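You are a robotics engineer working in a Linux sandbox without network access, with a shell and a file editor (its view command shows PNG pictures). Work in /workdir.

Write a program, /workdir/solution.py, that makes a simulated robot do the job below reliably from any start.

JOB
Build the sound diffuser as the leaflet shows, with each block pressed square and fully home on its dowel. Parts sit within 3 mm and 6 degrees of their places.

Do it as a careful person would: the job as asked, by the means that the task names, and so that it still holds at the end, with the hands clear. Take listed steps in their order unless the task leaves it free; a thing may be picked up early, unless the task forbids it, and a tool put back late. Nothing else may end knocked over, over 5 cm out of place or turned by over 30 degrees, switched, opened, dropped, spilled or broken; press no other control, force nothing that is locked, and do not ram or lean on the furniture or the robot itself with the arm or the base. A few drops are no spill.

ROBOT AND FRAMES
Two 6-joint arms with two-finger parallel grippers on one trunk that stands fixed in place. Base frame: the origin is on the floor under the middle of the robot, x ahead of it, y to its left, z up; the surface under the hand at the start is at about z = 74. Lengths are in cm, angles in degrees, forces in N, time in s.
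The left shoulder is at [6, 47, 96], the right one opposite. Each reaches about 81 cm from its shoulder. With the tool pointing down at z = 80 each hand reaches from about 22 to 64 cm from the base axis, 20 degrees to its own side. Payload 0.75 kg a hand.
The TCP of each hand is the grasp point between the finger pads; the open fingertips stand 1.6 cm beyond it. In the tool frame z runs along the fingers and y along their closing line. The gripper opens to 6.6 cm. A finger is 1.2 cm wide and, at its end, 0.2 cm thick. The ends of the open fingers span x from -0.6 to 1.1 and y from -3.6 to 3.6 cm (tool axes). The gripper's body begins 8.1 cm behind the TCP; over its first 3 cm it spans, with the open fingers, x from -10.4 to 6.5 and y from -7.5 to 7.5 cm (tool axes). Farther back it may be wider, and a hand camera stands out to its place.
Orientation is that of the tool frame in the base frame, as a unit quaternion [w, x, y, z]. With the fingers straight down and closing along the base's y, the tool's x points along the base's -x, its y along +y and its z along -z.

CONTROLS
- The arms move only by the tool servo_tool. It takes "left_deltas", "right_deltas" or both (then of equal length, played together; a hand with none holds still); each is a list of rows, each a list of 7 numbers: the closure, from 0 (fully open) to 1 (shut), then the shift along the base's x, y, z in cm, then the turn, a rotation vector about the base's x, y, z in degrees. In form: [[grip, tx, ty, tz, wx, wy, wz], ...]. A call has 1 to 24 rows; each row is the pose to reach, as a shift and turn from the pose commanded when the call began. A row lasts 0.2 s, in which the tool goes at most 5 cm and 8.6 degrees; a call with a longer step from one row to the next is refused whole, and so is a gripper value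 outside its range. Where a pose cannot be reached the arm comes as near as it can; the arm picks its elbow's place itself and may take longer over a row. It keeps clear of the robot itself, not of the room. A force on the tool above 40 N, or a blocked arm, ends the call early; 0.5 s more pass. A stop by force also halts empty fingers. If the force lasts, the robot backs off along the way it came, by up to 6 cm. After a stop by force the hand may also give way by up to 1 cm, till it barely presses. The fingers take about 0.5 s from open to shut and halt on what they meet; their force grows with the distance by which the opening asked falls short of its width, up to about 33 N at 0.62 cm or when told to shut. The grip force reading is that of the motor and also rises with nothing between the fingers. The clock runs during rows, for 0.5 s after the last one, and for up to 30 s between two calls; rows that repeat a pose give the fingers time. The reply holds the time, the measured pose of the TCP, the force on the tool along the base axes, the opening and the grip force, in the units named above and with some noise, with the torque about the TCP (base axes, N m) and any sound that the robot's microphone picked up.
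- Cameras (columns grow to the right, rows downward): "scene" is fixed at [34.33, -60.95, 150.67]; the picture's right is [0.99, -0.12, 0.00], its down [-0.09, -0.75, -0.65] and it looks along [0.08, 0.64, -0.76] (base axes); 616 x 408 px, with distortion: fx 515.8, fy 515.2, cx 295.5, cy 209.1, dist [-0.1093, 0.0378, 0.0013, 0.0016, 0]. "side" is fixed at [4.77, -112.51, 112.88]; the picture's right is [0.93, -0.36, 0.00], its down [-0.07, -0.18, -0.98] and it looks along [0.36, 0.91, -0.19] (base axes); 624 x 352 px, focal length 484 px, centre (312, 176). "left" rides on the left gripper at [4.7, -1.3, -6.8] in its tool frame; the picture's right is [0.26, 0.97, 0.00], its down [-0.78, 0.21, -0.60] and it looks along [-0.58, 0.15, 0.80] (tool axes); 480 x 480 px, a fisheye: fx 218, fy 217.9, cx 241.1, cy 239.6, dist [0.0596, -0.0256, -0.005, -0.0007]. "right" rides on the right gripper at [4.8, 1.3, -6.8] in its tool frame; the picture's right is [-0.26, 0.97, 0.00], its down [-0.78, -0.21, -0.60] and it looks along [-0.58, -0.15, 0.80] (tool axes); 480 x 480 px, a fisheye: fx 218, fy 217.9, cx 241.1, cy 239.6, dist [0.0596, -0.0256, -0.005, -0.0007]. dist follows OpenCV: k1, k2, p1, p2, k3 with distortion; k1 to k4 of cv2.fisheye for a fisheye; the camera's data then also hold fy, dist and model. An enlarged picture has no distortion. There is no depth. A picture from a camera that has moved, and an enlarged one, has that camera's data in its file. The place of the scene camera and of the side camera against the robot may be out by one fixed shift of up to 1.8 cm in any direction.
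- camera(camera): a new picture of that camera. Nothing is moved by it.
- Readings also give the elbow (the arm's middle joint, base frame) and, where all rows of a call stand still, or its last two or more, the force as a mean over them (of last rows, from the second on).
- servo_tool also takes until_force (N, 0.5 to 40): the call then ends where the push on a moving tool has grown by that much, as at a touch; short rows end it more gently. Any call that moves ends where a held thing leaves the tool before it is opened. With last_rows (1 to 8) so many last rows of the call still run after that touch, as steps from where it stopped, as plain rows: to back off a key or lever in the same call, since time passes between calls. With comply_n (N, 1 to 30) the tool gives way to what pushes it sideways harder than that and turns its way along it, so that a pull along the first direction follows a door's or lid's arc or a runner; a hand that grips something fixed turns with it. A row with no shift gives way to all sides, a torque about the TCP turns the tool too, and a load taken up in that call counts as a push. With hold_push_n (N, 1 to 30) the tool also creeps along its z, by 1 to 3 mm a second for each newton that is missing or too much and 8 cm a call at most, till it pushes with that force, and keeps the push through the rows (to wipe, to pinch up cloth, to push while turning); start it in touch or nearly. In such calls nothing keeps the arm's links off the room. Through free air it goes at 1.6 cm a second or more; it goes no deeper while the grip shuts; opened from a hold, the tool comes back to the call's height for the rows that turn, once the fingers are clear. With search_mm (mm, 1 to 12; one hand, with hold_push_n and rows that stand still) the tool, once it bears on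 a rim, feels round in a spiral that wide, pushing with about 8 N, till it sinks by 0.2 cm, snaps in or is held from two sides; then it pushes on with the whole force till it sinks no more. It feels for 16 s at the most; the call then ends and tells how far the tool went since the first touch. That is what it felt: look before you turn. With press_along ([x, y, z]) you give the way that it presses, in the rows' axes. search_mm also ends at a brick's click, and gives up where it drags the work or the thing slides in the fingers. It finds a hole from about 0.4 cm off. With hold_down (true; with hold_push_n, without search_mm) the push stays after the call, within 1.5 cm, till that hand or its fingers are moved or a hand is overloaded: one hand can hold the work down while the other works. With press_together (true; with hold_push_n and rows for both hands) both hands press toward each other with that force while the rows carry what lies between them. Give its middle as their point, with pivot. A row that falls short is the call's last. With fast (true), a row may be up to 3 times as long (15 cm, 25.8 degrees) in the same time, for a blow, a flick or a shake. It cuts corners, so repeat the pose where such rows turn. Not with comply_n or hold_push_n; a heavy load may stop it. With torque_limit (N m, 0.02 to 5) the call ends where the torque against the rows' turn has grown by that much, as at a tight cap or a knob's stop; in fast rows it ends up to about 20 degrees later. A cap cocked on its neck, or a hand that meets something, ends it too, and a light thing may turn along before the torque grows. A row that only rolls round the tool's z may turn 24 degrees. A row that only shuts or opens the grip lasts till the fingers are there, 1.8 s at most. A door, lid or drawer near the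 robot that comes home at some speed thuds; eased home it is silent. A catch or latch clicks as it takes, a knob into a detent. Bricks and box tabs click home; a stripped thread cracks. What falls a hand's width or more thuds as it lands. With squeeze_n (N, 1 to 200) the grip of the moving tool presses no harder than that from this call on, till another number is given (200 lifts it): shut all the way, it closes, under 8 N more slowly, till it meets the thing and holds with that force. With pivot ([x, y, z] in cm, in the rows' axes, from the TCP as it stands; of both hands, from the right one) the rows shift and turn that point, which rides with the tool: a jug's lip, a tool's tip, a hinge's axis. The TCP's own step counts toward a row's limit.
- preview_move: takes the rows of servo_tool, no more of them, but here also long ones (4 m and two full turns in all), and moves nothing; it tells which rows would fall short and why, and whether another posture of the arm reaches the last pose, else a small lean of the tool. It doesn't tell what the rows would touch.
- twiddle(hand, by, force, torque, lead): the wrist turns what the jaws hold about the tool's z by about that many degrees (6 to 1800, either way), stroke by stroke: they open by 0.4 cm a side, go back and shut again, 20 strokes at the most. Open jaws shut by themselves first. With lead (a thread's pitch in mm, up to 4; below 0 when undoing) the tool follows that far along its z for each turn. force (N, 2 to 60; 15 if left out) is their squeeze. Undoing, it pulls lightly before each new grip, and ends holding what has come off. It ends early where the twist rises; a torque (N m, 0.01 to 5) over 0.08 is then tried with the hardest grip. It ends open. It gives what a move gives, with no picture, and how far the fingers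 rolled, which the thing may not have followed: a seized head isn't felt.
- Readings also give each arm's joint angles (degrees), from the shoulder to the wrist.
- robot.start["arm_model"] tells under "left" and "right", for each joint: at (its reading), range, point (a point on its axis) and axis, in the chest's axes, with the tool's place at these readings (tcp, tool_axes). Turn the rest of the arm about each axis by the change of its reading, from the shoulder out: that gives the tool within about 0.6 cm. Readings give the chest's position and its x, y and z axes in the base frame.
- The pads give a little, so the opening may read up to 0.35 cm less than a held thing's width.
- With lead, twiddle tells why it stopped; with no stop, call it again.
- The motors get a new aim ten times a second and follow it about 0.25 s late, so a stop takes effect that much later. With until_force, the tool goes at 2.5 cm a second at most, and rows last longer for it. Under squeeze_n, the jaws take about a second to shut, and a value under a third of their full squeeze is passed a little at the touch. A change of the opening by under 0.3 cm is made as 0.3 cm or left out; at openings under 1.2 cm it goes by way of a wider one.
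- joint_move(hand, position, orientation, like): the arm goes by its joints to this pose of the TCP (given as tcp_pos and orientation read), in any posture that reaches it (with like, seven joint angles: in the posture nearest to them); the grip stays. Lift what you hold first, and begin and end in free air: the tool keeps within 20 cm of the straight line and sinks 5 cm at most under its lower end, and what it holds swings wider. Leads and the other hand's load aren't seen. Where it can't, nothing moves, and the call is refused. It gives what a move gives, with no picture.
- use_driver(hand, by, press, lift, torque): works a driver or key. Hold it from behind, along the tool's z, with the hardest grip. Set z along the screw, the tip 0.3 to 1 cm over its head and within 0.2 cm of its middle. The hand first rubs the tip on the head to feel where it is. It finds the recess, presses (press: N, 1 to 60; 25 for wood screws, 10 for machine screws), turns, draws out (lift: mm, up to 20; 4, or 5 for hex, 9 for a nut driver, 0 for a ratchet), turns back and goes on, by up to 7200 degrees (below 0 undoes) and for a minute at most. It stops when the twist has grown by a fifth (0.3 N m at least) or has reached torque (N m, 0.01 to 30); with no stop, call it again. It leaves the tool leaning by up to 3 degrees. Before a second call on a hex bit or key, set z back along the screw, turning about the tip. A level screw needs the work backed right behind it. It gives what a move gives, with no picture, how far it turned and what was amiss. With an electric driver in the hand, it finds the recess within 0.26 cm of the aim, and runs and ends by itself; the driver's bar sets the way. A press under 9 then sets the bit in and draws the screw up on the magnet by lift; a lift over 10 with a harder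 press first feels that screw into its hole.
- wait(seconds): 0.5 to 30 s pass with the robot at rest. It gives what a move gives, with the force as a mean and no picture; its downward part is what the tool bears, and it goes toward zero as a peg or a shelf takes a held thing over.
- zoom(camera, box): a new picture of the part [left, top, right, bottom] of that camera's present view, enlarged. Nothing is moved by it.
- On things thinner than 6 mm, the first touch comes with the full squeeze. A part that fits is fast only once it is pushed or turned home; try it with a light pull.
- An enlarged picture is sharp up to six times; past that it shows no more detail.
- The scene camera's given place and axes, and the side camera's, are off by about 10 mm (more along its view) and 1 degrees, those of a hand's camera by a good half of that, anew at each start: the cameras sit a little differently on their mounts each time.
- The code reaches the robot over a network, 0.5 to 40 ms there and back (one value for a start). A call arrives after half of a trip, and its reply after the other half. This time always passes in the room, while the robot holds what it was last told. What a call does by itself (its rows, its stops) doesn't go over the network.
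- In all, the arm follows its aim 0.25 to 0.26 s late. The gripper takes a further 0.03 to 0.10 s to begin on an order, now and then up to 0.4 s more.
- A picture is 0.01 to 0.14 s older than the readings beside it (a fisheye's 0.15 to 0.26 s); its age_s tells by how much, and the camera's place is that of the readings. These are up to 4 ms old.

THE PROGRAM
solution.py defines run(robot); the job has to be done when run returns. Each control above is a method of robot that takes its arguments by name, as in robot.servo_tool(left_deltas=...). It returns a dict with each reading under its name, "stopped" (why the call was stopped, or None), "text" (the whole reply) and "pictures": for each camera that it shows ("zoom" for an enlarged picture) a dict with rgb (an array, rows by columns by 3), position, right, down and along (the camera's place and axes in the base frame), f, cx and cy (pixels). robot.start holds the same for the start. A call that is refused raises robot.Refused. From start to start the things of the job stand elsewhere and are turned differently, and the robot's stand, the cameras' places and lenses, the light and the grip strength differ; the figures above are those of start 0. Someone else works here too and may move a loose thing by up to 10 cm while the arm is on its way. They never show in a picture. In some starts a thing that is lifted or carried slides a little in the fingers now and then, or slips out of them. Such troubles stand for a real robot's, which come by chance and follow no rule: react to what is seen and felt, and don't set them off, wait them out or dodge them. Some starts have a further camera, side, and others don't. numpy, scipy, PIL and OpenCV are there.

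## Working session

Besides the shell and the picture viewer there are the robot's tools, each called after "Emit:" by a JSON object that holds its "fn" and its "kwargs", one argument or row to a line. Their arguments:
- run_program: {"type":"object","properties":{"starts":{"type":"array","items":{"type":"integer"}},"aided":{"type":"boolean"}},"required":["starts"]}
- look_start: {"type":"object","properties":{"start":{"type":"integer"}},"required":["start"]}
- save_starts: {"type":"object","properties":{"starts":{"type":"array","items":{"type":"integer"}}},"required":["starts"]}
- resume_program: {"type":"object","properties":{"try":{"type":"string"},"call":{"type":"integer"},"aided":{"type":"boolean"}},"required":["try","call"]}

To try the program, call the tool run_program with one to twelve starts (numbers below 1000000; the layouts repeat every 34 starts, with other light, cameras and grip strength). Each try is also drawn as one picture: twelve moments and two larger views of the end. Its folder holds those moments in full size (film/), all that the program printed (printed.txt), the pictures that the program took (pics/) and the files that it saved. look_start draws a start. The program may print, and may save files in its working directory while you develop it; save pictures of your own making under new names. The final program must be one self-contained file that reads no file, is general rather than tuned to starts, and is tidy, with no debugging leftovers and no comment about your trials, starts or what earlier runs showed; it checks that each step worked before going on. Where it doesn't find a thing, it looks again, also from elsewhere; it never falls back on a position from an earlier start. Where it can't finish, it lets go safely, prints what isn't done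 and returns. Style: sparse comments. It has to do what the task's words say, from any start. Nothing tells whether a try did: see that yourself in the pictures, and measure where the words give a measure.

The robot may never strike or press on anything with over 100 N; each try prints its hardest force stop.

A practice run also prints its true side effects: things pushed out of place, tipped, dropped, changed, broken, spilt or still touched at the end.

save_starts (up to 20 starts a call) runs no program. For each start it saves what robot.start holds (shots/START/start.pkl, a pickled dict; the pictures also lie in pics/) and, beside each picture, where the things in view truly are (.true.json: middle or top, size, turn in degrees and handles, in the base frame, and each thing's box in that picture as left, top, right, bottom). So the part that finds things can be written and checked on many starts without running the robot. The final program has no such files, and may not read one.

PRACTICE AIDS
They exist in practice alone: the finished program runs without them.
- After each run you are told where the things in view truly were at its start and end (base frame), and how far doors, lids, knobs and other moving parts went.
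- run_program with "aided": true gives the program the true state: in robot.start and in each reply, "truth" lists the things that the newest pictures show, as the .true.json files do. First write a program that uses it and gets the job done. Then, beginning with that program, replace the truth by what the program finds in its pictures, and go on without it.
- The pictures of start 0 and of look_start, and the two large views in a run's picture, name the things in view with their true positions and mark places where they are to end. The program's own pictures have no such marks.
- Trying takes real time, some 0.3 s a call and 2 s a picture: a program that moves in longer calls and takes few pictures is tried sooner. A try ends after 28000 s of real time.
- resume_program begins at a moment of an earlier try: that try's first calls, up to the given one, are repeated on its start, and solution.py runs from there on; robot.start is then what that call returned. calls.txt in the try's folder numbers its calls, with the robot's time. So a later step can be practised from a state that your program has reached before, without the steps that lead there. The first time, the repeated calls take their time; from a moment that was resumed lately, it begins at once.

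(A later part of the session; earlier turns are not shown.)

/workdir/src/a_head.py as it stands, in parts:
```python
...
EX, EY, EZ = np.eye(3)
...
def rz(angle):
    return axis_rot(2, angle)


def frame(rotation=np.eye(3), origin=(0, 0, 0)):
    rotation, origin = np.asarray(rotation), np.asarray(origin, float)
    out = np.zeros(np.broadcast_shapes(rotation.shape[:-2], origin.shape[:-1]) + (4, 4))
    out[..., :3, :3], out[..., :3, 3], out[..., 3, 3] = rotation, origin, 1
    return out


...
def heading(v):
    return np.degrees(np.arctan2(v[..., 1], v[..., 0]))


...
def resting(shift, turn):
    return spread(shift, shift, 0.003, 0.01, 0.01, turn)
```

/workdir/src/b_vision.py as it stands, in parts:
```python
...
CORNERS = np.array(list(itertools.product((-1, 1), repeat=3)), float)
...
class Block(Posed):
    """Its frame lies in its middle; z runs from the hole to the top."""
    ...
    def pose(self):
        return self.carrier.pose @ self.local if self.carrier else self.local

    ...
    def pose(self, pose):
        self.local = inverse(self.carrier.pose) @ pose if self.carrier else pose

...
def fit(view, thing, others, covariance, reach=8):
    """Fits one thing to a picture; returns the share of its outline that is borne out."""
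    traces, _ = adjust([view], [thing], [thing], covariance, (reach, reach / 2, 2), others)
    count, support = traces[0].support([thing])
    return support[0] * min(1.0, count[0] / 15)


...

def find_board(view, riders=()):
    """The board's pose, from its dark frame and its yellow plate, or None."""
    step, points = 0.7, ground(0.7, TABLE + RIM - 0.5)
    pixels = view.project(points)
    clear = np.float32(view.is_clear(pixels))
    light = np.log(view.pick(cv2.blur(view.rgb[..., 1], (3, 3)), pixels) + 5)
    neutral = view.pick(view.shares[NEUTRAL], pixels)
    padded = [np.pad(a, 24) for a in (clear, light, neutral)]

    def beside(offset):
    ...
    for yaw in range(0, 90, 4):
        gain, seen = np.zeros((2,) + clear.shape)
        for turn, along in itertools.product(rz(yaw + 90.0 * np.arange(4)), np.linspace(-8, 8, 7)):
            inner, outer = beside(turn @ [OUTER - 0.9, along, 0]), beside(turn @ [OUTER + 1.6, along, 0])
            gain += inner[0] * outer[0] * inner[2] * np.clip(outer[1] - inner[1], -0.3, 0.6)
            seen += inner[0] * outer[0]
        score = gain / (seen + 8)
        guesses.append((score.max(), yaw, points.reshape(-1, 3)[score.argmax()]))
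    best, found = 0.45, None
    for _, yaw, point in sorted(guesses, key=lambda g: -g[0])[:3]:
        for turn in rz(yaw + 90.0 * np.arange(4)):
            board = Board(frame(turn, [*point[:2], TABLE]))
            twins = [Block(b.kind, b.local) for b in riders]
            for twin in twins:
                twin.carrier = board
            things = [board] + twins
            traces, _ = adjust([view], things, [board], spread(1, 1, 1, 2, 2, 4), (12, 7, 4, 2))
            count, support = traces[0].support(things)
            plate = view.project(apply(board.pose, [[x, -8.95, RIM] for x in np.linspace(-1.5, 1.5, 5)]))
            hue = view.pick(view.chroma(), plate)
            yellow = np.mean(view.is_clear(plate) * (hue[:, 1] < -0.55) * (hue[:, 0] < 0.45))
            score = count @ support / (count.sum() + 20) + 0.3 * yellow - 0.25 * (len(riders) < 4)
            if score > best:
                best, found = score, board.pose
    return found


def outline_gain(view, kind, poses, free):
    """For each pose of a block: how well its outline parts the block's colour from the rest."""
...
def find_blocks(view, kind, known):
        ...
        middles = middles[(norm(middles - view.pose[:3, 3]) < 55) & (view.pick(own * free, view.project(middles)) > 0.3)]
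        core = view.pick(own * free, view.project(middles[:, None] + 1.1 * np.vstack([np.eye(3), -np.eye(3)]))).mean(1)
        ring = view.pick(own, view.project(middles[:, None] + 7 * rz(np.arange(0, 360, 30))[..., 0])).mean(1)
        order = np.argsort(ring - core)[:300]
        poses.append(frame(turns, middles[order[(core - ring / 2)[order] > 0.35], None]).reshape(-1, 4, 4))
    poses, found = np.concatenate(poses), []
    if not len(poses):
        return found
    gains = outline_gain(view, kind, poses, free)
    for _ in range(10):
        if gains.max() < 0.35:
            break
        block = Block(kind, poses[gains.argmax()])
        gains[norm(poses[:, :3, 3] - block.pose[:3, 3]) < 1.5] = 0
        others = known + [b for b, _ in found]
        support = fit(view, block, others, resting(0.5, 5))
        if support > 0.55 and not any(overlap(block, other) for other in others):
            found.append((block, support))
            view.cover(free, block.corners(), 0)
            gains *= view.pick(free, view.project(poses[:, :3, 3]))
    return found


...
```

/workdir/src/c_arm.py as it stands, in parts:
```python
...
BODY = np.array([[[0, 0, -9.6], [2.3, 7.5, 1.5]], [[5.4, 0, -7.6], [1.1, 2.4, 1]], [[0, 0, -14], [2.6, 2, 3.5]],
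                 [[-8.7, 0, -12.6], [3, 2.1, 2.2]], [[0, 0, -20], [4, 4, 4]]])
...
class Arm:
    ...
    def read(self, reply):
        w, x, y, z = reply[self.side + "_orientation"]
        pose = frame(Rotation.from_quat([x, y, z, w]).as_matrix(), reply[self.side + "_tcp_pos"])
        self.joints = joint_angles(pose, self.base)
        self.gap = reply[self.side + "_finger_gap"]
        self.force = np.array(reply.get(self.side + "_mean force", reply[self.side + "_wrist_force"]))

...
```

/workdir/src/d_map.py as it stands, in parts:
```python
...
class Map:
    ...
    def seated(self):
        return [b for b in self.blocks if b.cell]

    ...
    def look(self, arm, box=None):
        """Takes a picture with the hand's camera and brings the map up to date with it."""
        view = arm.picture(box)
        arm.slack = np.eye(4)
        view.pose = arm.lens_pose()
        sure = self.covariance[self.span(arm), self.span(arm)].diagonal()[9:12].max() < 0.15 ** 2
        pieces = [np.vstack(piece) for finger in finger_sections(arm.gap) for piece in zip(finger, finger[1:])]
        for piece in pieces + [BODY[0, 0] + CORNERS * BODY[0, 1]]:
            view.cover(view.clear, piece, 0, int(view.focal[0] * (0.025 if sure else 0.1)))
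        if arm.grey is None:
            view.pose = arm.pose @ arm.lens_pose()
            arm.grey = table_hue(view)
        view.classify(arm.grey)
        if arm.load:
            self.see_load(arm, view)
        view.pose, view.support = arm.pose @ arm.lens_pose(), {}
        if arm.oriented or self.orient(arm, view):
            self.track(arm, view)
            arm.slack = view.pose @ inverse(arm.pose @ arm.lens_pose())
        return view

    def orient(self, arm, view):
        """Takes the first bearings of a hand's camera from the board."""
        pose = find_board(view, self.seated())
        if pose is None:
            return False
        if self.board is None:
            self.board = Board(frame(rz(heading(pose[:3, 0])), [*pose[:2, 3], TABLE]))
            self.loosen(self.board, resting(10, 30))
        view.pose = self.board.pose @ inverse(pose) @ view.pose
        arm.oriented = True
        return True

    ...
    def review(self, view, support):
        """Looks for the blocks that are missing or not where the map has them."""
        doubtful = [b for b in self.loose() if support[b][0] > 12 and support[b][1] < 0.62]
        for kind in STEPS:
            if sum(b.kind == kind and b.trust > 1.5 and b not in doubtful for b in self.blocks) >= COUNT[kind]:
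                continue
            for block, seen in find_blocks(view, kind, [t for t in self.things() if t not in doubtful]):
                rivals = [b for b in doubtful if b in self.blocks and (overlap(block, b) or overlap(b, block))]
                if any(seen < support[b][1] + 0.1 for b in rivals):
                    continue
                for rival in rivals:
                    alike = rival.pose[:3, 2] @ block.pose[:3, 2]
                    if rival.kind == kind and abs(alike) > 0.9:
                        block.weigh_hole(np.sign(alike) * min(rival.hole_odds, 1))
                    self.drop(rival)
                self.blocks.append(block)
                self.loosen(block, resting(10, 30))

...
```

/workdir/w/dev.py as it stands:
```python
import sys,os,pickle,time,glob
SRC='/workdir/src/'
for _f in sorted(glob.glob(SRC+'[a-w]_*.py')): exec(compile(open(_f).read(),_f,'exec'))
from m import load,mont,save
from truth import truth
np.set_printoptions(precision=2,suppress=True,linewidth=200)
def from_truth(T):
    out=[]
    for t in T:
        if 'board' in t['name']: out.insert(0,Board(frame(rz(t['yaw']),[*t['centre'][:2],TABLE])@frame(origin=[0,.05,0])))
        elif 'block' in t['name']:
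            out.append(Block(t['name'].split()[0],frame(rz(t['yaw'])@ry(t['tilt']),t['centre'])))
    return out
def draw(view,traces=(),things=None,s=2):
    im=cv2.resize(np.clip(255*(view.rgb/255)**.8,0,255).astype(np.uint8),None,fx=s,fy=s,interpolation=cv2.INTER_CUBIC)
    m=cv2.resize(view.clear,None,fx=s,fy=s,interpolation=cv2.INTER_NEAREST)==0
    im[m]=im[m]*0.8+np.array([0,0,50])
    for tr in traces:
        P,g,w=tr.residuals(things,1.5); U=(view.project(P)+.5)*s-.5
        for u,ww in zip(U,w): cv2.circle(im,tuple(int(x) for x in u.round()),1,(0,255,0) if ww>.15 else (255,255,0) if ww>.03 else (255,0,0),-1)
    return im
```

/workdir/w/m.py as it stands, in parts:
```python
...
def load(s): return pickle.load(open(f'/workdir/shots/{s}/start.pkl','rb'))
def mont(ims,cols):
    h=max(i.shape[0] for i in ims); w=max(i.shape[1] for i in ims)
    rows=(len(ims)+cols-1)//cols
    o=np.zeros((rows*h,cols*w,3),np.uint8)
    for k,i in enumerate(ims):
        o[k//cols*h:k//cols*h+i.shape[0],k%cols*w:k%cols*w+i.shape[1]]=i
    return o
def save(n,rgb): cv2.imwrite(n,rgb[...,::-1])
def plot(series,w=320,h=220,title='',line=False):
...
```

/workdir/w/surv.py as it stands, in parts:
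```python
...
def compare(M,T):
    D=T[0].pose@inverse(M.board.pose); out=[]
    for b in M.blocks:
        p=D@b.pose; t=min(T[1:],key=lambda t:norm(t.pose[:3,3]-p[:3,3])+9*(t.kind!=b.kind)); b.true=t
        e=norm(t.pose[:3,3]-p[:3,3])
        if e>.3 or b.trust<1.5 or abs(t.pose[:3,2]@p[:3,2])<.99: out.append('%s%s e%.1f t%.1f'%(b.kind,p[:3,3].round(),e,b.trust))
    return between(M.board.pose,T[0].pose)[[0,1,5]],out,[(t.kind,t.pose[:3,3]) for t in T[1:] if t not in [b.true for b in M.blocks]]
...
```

View /workdir/w/a24.png

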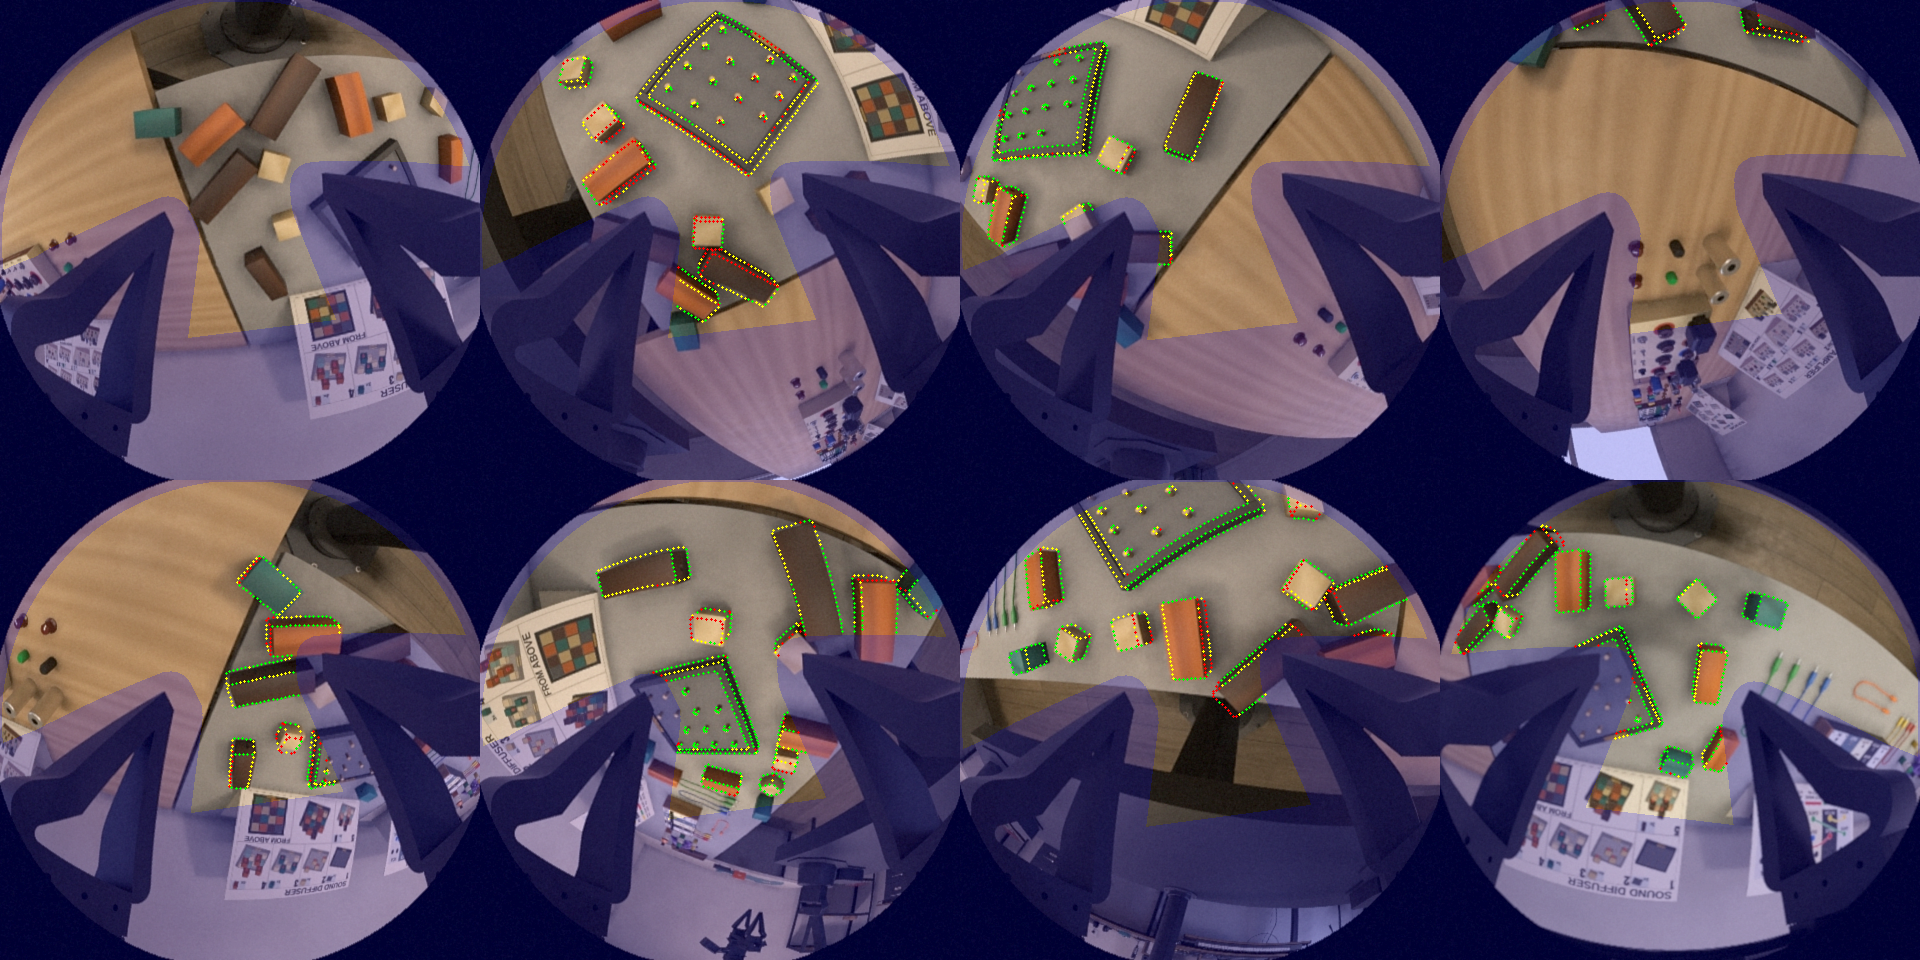

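```bash
cd /workdir/src; python - <<'E'
s=open('b_vision.py').read()
s=s.replace('''def find_board(view, riders=()):
    """The board's pose, from its dark frame and its yellow plate, or None."""''','''def find_board(view, earlier=None, riders=()):
    """The board's pose, from its dark frame and its yellow plate or its earlier turn, or None."""''')
s=s.replace('''            score = count @ support / (count.sum() + 20) + 0.3 * yellow - 0.25 * (len(riders) < 4)
''','''            alike = earlier is not None and earlier[:3, 0] @ board.pose[:3, 0] > 0.7
            score = count @ support / (count.sum() + 20) + 0.7 * yellow + 0.4 * alike
''').replace("best, found = 0.45, None","best, found = 1.0, None")
s=s.replace('''            score = count @ support / (count.sum() + 20) + 0.7 * yellow + 0.4 * alike
            if score > best:''','''            seen = count @ support / (count.sum() + 20)
            score = seen + 0.7 * yellow + 0.45 * alike
            if seen > 0.55 and score > best:''')
s=s.replace('''    gains = outline_gain(view, kind, poses, free)
''','''    gains = outline_gain(view, kind, poses, free) + 0.08 * (kind == "cream") * poses[:, 2, 2]
''')
s=s.replace('''        support = fit(view, block, others, resting(0.5, 5))
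''','''        support = fit(view, block, others, resting(0.5, 5))
        if kind == "cream" and block.pose[2, 2] < 0.5:
            upright = Block(kind, frame(rz(heading(block.pose[:3, 2])), block.pose[:3, 3] - 0.5 * EZ))
            seen = fit(view, upright, others, resting(0.7, 5), 12)
            block, support = (upright, seen) if seen > support - 0.12 else (block, support)
''')
open('b_vision.py','w').write(s)
s=open('d_map.py').read()
s=s.replace("find_board(view, self.seated())","find_board(view, self.board and self.board.pose, self.seated())")
s=s.replace("support[b][1] < 0.62]","support[b][1] < 0.8]")
s=s.replace("pieces + [BODY[0, 0] + CORNERS * BODY[0, 1]]:","pieces + [BODY[0, 0] + CORNERS * BODY[0, 1] * [1, 0.2, 1] + y * EY for y in range(-6, 7, 3)]:")
open('d_map.py','w').write(s)
E
cd ../w; sed -i 's/ or abs(t.pose\[:3,2\]@p\[:3,2\])<.99//' surv.py; (python surv.py 1 8 10 14 > o1.txt 2>&1 & python surv.py 15 24 29 31 > o2.txt 2>&1; wait); cat o1.txt o2.txt
python -c "
from m import *
H=np.array(pickle.load(open('holes1.pkl','rb'))+pickle.load(open('holes15.pkl','rb')))
ims=[]
for k in range(4):
  h=H[H[:,0]==k]; a=h[h[:,1]<0]; b=h[h[:,1]>0]
  if not len(a): a=b[:1]
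  ims+=[plot([(x[:,2],np.log10(x[:,4])) for x in (a,b)],440,300,'dev/sharp %d'%k),plot([(np.log10(x[:,5]),np.log10(x[:,4])) for x in (a,b)],440,300,'dev/ring'),plot([(x[:,3],np.log10(x[:,4]/x[:,5])) for x in (a,b)],440,300,'ratio/facing')]
save('a.png',mont(ims,3))"
```

```text
1  10/0.93/0.6s 13/0.93/0.3s 13/0.91/0.7s 14/0.93/0.4s 14/0.95/0.4s 14/0.91/0.3s 14/0.91/0.3s 14/0.00/0.2s 14/0.94/0.4s 14/0.96/0.2s 14/0.92/0.2s 14/0.98/0.2s 14/0.91/0.1s 14/0.92/0.1s
    [0.14 0.04 0.03] ['brown[ 63. -34.  76.] e0.1 t1.0'] []
8  0/0.00/0.2s 0/0.00/0.3s 0/0.00/0.2s 0/0.00/0.2s 0/0.00/0.2s 10/0.92/0.6s 12/0.88/0.4s 12/0.00/0.2s 12/0.95/0.5s 14/0.96/0.7s 14/0.95/0.7s 14/0.98/0.7s 14/0.97/0.2s 14/0.89/0.2s
    [ 0.22  0.5  -0.03] ['brown[ 61. -24.  76.] e0.1 t1.3'] []
10  10/0.91/0.7s 14/0.97/0.7s 14/0.90/0.3s 14/0.92/0.6s 14/0.98/0.7s 14/0.98/0.6s 14/0.93/0.7s 14/0.00/0.3s 14/0.92/0.9s 14/0.92/0.6s 14/0.96/0.3s 14/0.98/0.4s 14/0.94/0.2s 14/0.94/0.6s
    [-0.99 -0.34 -0.34] [] []
14  0/0.00/0.3s 11/0.92/1.0s 12/0.94/0.4s 12/0.90/0.1s 14/0.96/0.3s 14/0.94/0.2s 15/0.95/0.3s 15/0.00/0.1s 14/0.93/0.4s 14/0.95/0.2s 14/0.88/0.0s 14/0.93/0.1s 14/0.93/0.1s 14/0.97/0.1s
    [-0.02  0.21  0.03] [] []
15  7/0.85/0.5s 11/0.87/0.8s 11/0.92/0.5s 11/0.92/0.2s 11/0.92/0.2s 11/0.94/0.5s 13/0.95/0.3s 14/0.94/0.5s 14/0.97/0.4s 14/0.89/0.2s 14/0.90/0.2s 14/0.97/0.1s 14/0.95/0.2s 15/0.95/0.3s
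    [-0.07 -1.02 -1.16] ['brown[ 62. -12.  76.] e0.3 t3.0', 'cream[43. 29. 75.] e0.2 t0.2', 'cream[23. -3. 75.] e18.0 t0.2'] []
24  0/0.00/0.2s 7/0.94/0.5s 9/0.97/0.2s 9/0.85/0.1s 9/0.92/0.3s 10/0.96/0.5s 13/0.89/0.3s 14/0.89/1.0s 14/0.96/0.2s 14/0.92/0.2s 14/0.96/0.1s 14/0.93/0.1s 14/0.93/0.1s 14/0.96/0.1s
    [ 0.13 -0.23 -0.36] ['teal[ 35. -27.  76.] e0.3 t3.0'] []
29  8/0.93/1.0s 13/0.96/0.3s 13/0.90/0.4s 14/0.96/0.6s 14/0.97/0.5s 14/0.94/0.8s 14/0.88/0.7s 14/0.00/0.2s 14/0.00/0.2s 14/0.87/0.3s 14/0.00/0.1s 14/0.97/0.1s 14/0.91/0.2s 14/0.96/0.1s
    [ 0.25 -0.15  0.11] [] []
31  10/0.95/1.0s 14/0.96/0.7s 14/0.90/0.4s 14/0.98/0.2s 14/0.97/0.4s 14/0.92/0.2s 14/0.86/0.2s 14/0.00/0.2s 14/0.93/0.4s 14/0.92/0.2s 14/0.00/0.0s 14/0.92/0.1s 14/0.92/0.3s 14/0.93/0.3s
    [-0.27 -0.11 -0.2 ] [] []
```

View /workdir/w/a.png

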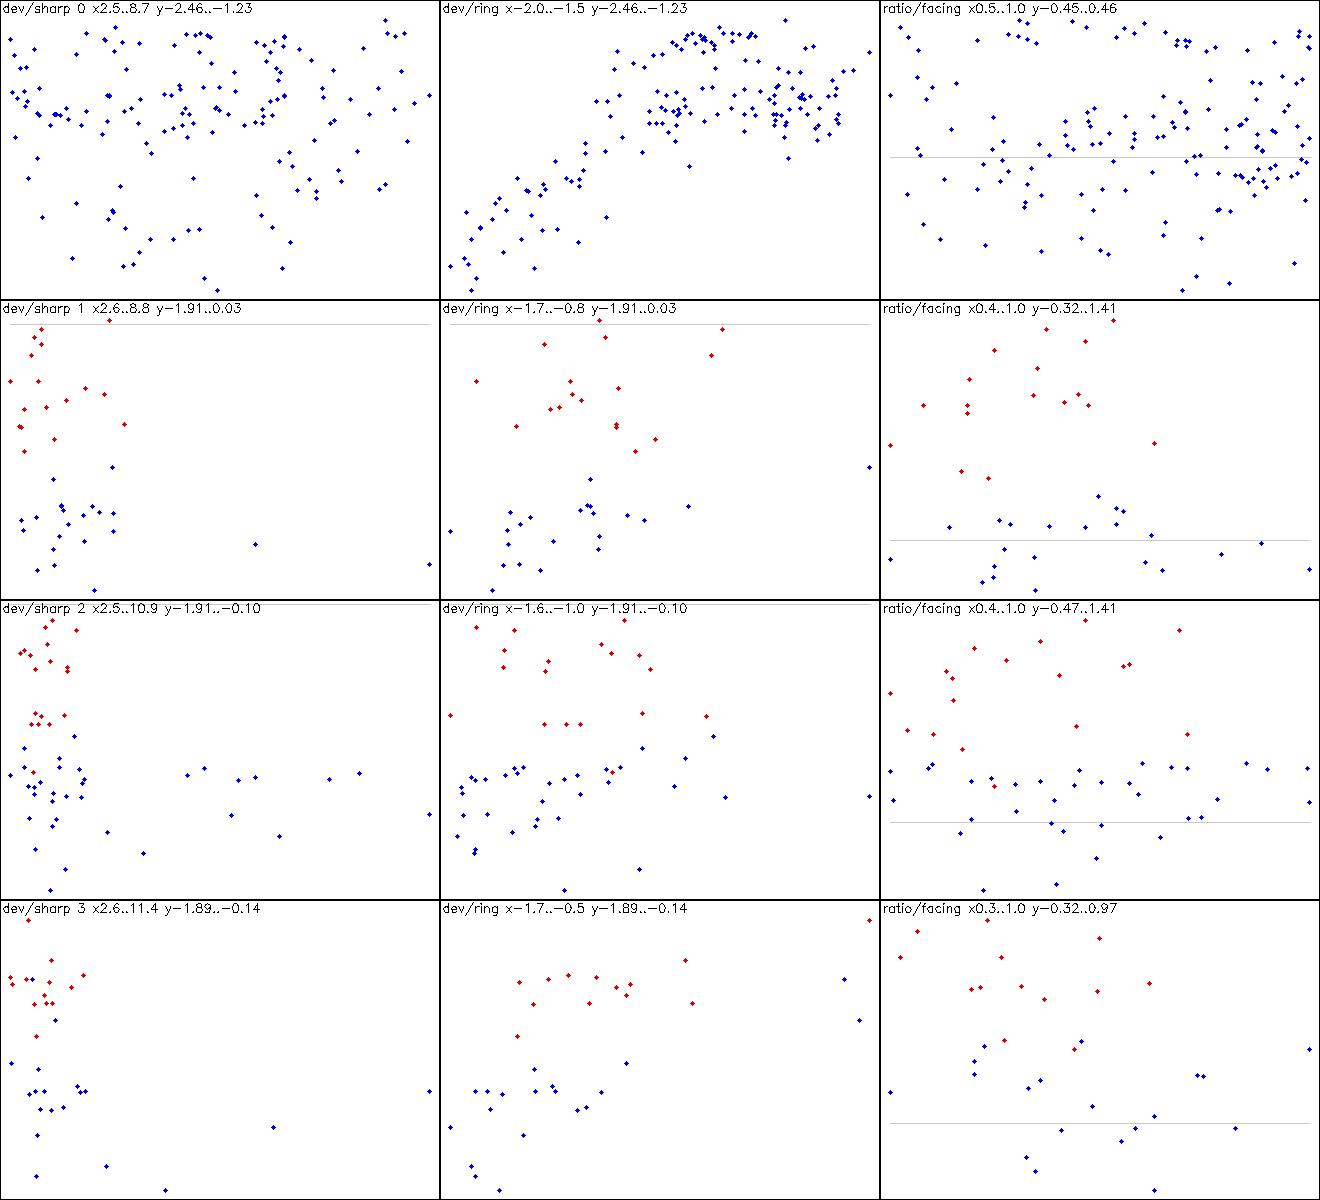

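```bash
cd /workdir; ls runs/*/pics | grep -i zoom | head -5; for f in $(ls runs/*/pics/*zoom*.json | tail -2); do echo $f; cat $f; echo; done; grep -n "zoom" src/x[1-4].py src/x_base.py | head; cat w/stiff.py | head -30
```

```text
001_zoom.json
001_zoom.png
002_zoom.json
002_zoom.png
003_zoom.json
runs/008_start0/pics/017_zoom.json
{"position": [4.77, -112.51, 112.88], "right": [0.9312, -0.3645, 0.0], "down": [-0.07, -0.1789, -0.9814], "along": [0.3577, 0.9139, -0.1921], "f": 810.5, "cx": 101.0, "cy": 278.2, "age_s": 0.088}
runs/008_start0/pics/018_zoom.json
{"position": [4.77, -112.51, 112.88], "right": [0.9312, -0.3645, 0.0], "down": [-0.07, -0.1789, -0.9814], "along": [0.3577, 0.9139, -0.1921], "f": 1885.9, "cx": -343.2, "cy": 179.9, "age_s": 0.042}
src/x3.py:11:        r=robot.zoom(camera='side',box=[320,10,620,220]); log.append(dict(kind='side',pic=r['pictures']['zoom'],r=a.r))
src/x3.py:12:        r=robot.zoom(camera='side',box=[400,130,560,220]); log.append(dict(kind='side',pic=r['pictures']['zoom'],r=a.r))
src/x_base.py:78:    def zoom(s,box,tag=''):
src/x_base.py:79:        r=s.robot.zoom(camera=s.side,box=box); s.log.append(dict(kind='zoom',side=s.side,pic=r['pictures']['zoom'],r=s.r,tag=tag)); return r['pictures']['zoom']
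from dev import *
ns={}; exec(open('../src/x_base.py').read().split("class Arm")[0],ns); Kin=ns['Kin']; quat=ns['quat']
for s in (0,9):
  L=pickle.load(open(f'../runs/009_start{s}/log.pkl','rb'))['log']
  for side in ('right','left'):
    M=[e for e in L if 'q' in e and e['side']==side]; k=Kin(side)
    Q=np.array([k.ik(np.array(e['r'][side+'_tcp_pos']),quat(e['r'][side+'_orientation']),e['q']) for e in M]); C=np.array([e['q'] for e in M])
    T=np.array([k.jac(q).T@np.r_[np.array(e['r'][side+'_wrist_force'])/100,e['r'][side+'_torque']] for e,q in zip(M,Q)])
    o=[]
    for j in range(6):
        d=(Q-C)[:,j]; p=np.polyfit(d,T[:,j],1); o.append('%.2f %.2f r%.2f'%(*p,np.corrcoef(d,T[:,j])[0,1]))
    print(s,side,' | '.join(o))
print(M[-1]['r']['text'][:900])
e=pickle.load(open('trk0.pkl','rb'))[3]['e']; print([list(e['pic'][k]) for k in ('position','right')])
```

```bash
cd /workdir; grep -l '"position": \[[2-6][0-9]' runs/00[3-7]*/pics/*zoom*.json | head -40 | tail -3 | while read f; do echo $f; cat $f; echo; n=$(basename $f | cut -c1-3); ls $(dirname $f) | grep -B3 ^$n | head -3;  done; grep -h "zoom(" runs/00[3-7]*/solution.py | sort | uniq | head; cd w; python stiff.py | head -4; python -c "
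import pickle
for r in ('004','006','007'):
  try: L=pickle.load(open(f'../runs/{r}_start0/log.pkl','rb'))['log']
  except Exception as e: print(e); continue
  for i,e in enumerate(L):
    if e.get('kind')=='zoom':
        p=[x for x in L[:i] if x.get('kind')=='pic'][-1]
        for x in (p,e): print({k:v for k,v in x['pic'].items() if k!='rgb'},x['pic']['rgb'].shape)
        break
"
```

```text
runs/003_start0/pics/007_zoom.json
{"position": [28.84, 10.12, 111.16], "right": [-0.2556, 0.9668, 0.0102], "down": [0.7803, 0.2001, 0.5926], "along": [0.5709, 0.1594, -0.8054], "f": 631.6, "cx": 512.2, "cy": 405.3, "age_s": 0.182}
005_zoom.png
006_zoom.json
006_zoom.png
runs/003_start0/pics/008_zoom.json
{"position": [28.84, 10.12, 111.16], "right": [-0.2556, 0.9668, 0.0102], "down": [0.7803, 0.2001, 0.5926], "along": [0.5709, 0.1594, -0.8055], "f": 111.9, "cx": 239.8, "cy": 239.8, "age_s": 0.169}
006_zoom.png
007_zoom.json
007_zoom.png
runs/004_start0/pics/005_zoom.json
{"position": [36.7, -14.18, 101.5], "right": [0.2538, 0.9672, -0.0119], "down": [0.7824, -0.198, 0.5905], "along": [0.5687, -0.1592, -0.807], "f": 383.3, "cx": 82.9, "cy": 349.4, "age_s": 0.211}
003_right.png
004_scene.json
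004_scene.png
        r=robot.zoom(camera='scene',box=box)
        r=robot.zoom(camera='side',box=[330,10,630,220]); log.append(dict(kind='side',pic=r['pictures']['zoom'],r=a.r))
        r=robot.zoom(camera='side',box=[400,130,560,220]); log.append(dict(kind='side',pic=r['pictures']['zoom'],r=a.r))
        r=s.robot.zoom(camera=s.side,box=box); s.log.append(dict(kind='zoom',side=s.side,pic=r['pictures']['zoom'],r=s.r,tag=tag)); return r['pictures']['zoom']
    def zoom(s,box,tag=''):
    r=robot.zoom(camera='left',box=[100,130,230,260])
    r=robot.zoom(camera='left',box=[120,270,260,410])
    r=robot.zoom(camera='left',box=[60,60,420,420])
    r=robot.zoom(camera='right',box=[260,280,400,420])
    r=robot.zoom(camera='side',box=[340,110,500,260])
0 right 1.20 -0.04 r0.53 | 0.69 -0.41 r0.47 | 5.32 -1.68 r0.73 | 0.15 0.01 r0.21 | 1.45 -0.11 r0.22 | 0.06 -0.00 r0.33
0 left 0.55 0.03 r0.24 | 0.73 -0.68 r0.63 | 4.80 -1.83 r0.73 | 0.12 0.01 r0.17 | 0.47 -0.18 r0.09 | 0.04 -0.00 r0.20
9 right 1.02 -0.05 r0.51 | 0.60 -0.41 r0.43 | 5.66 -1.61 r0.76 | 0.09 -0.00 r0.13 | 0.74 -0.17 r0.14 | 0.05 0.00 r0.35
9 left 0.78 -0.00 r0.37 | 0.81 -0.78 r0.63 | 5.09 -1.67 r0.74 | 0.22 -0.02 r0.41 | 1.05 -0.11 r0.23 | 0.03 -0.01 r0.21
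[Errno 2] No such file or directory: '../runs/004_start0/log.pkl'
[Errno 2] No such file or directory: '../runs/007_start0/log.pkl'
```

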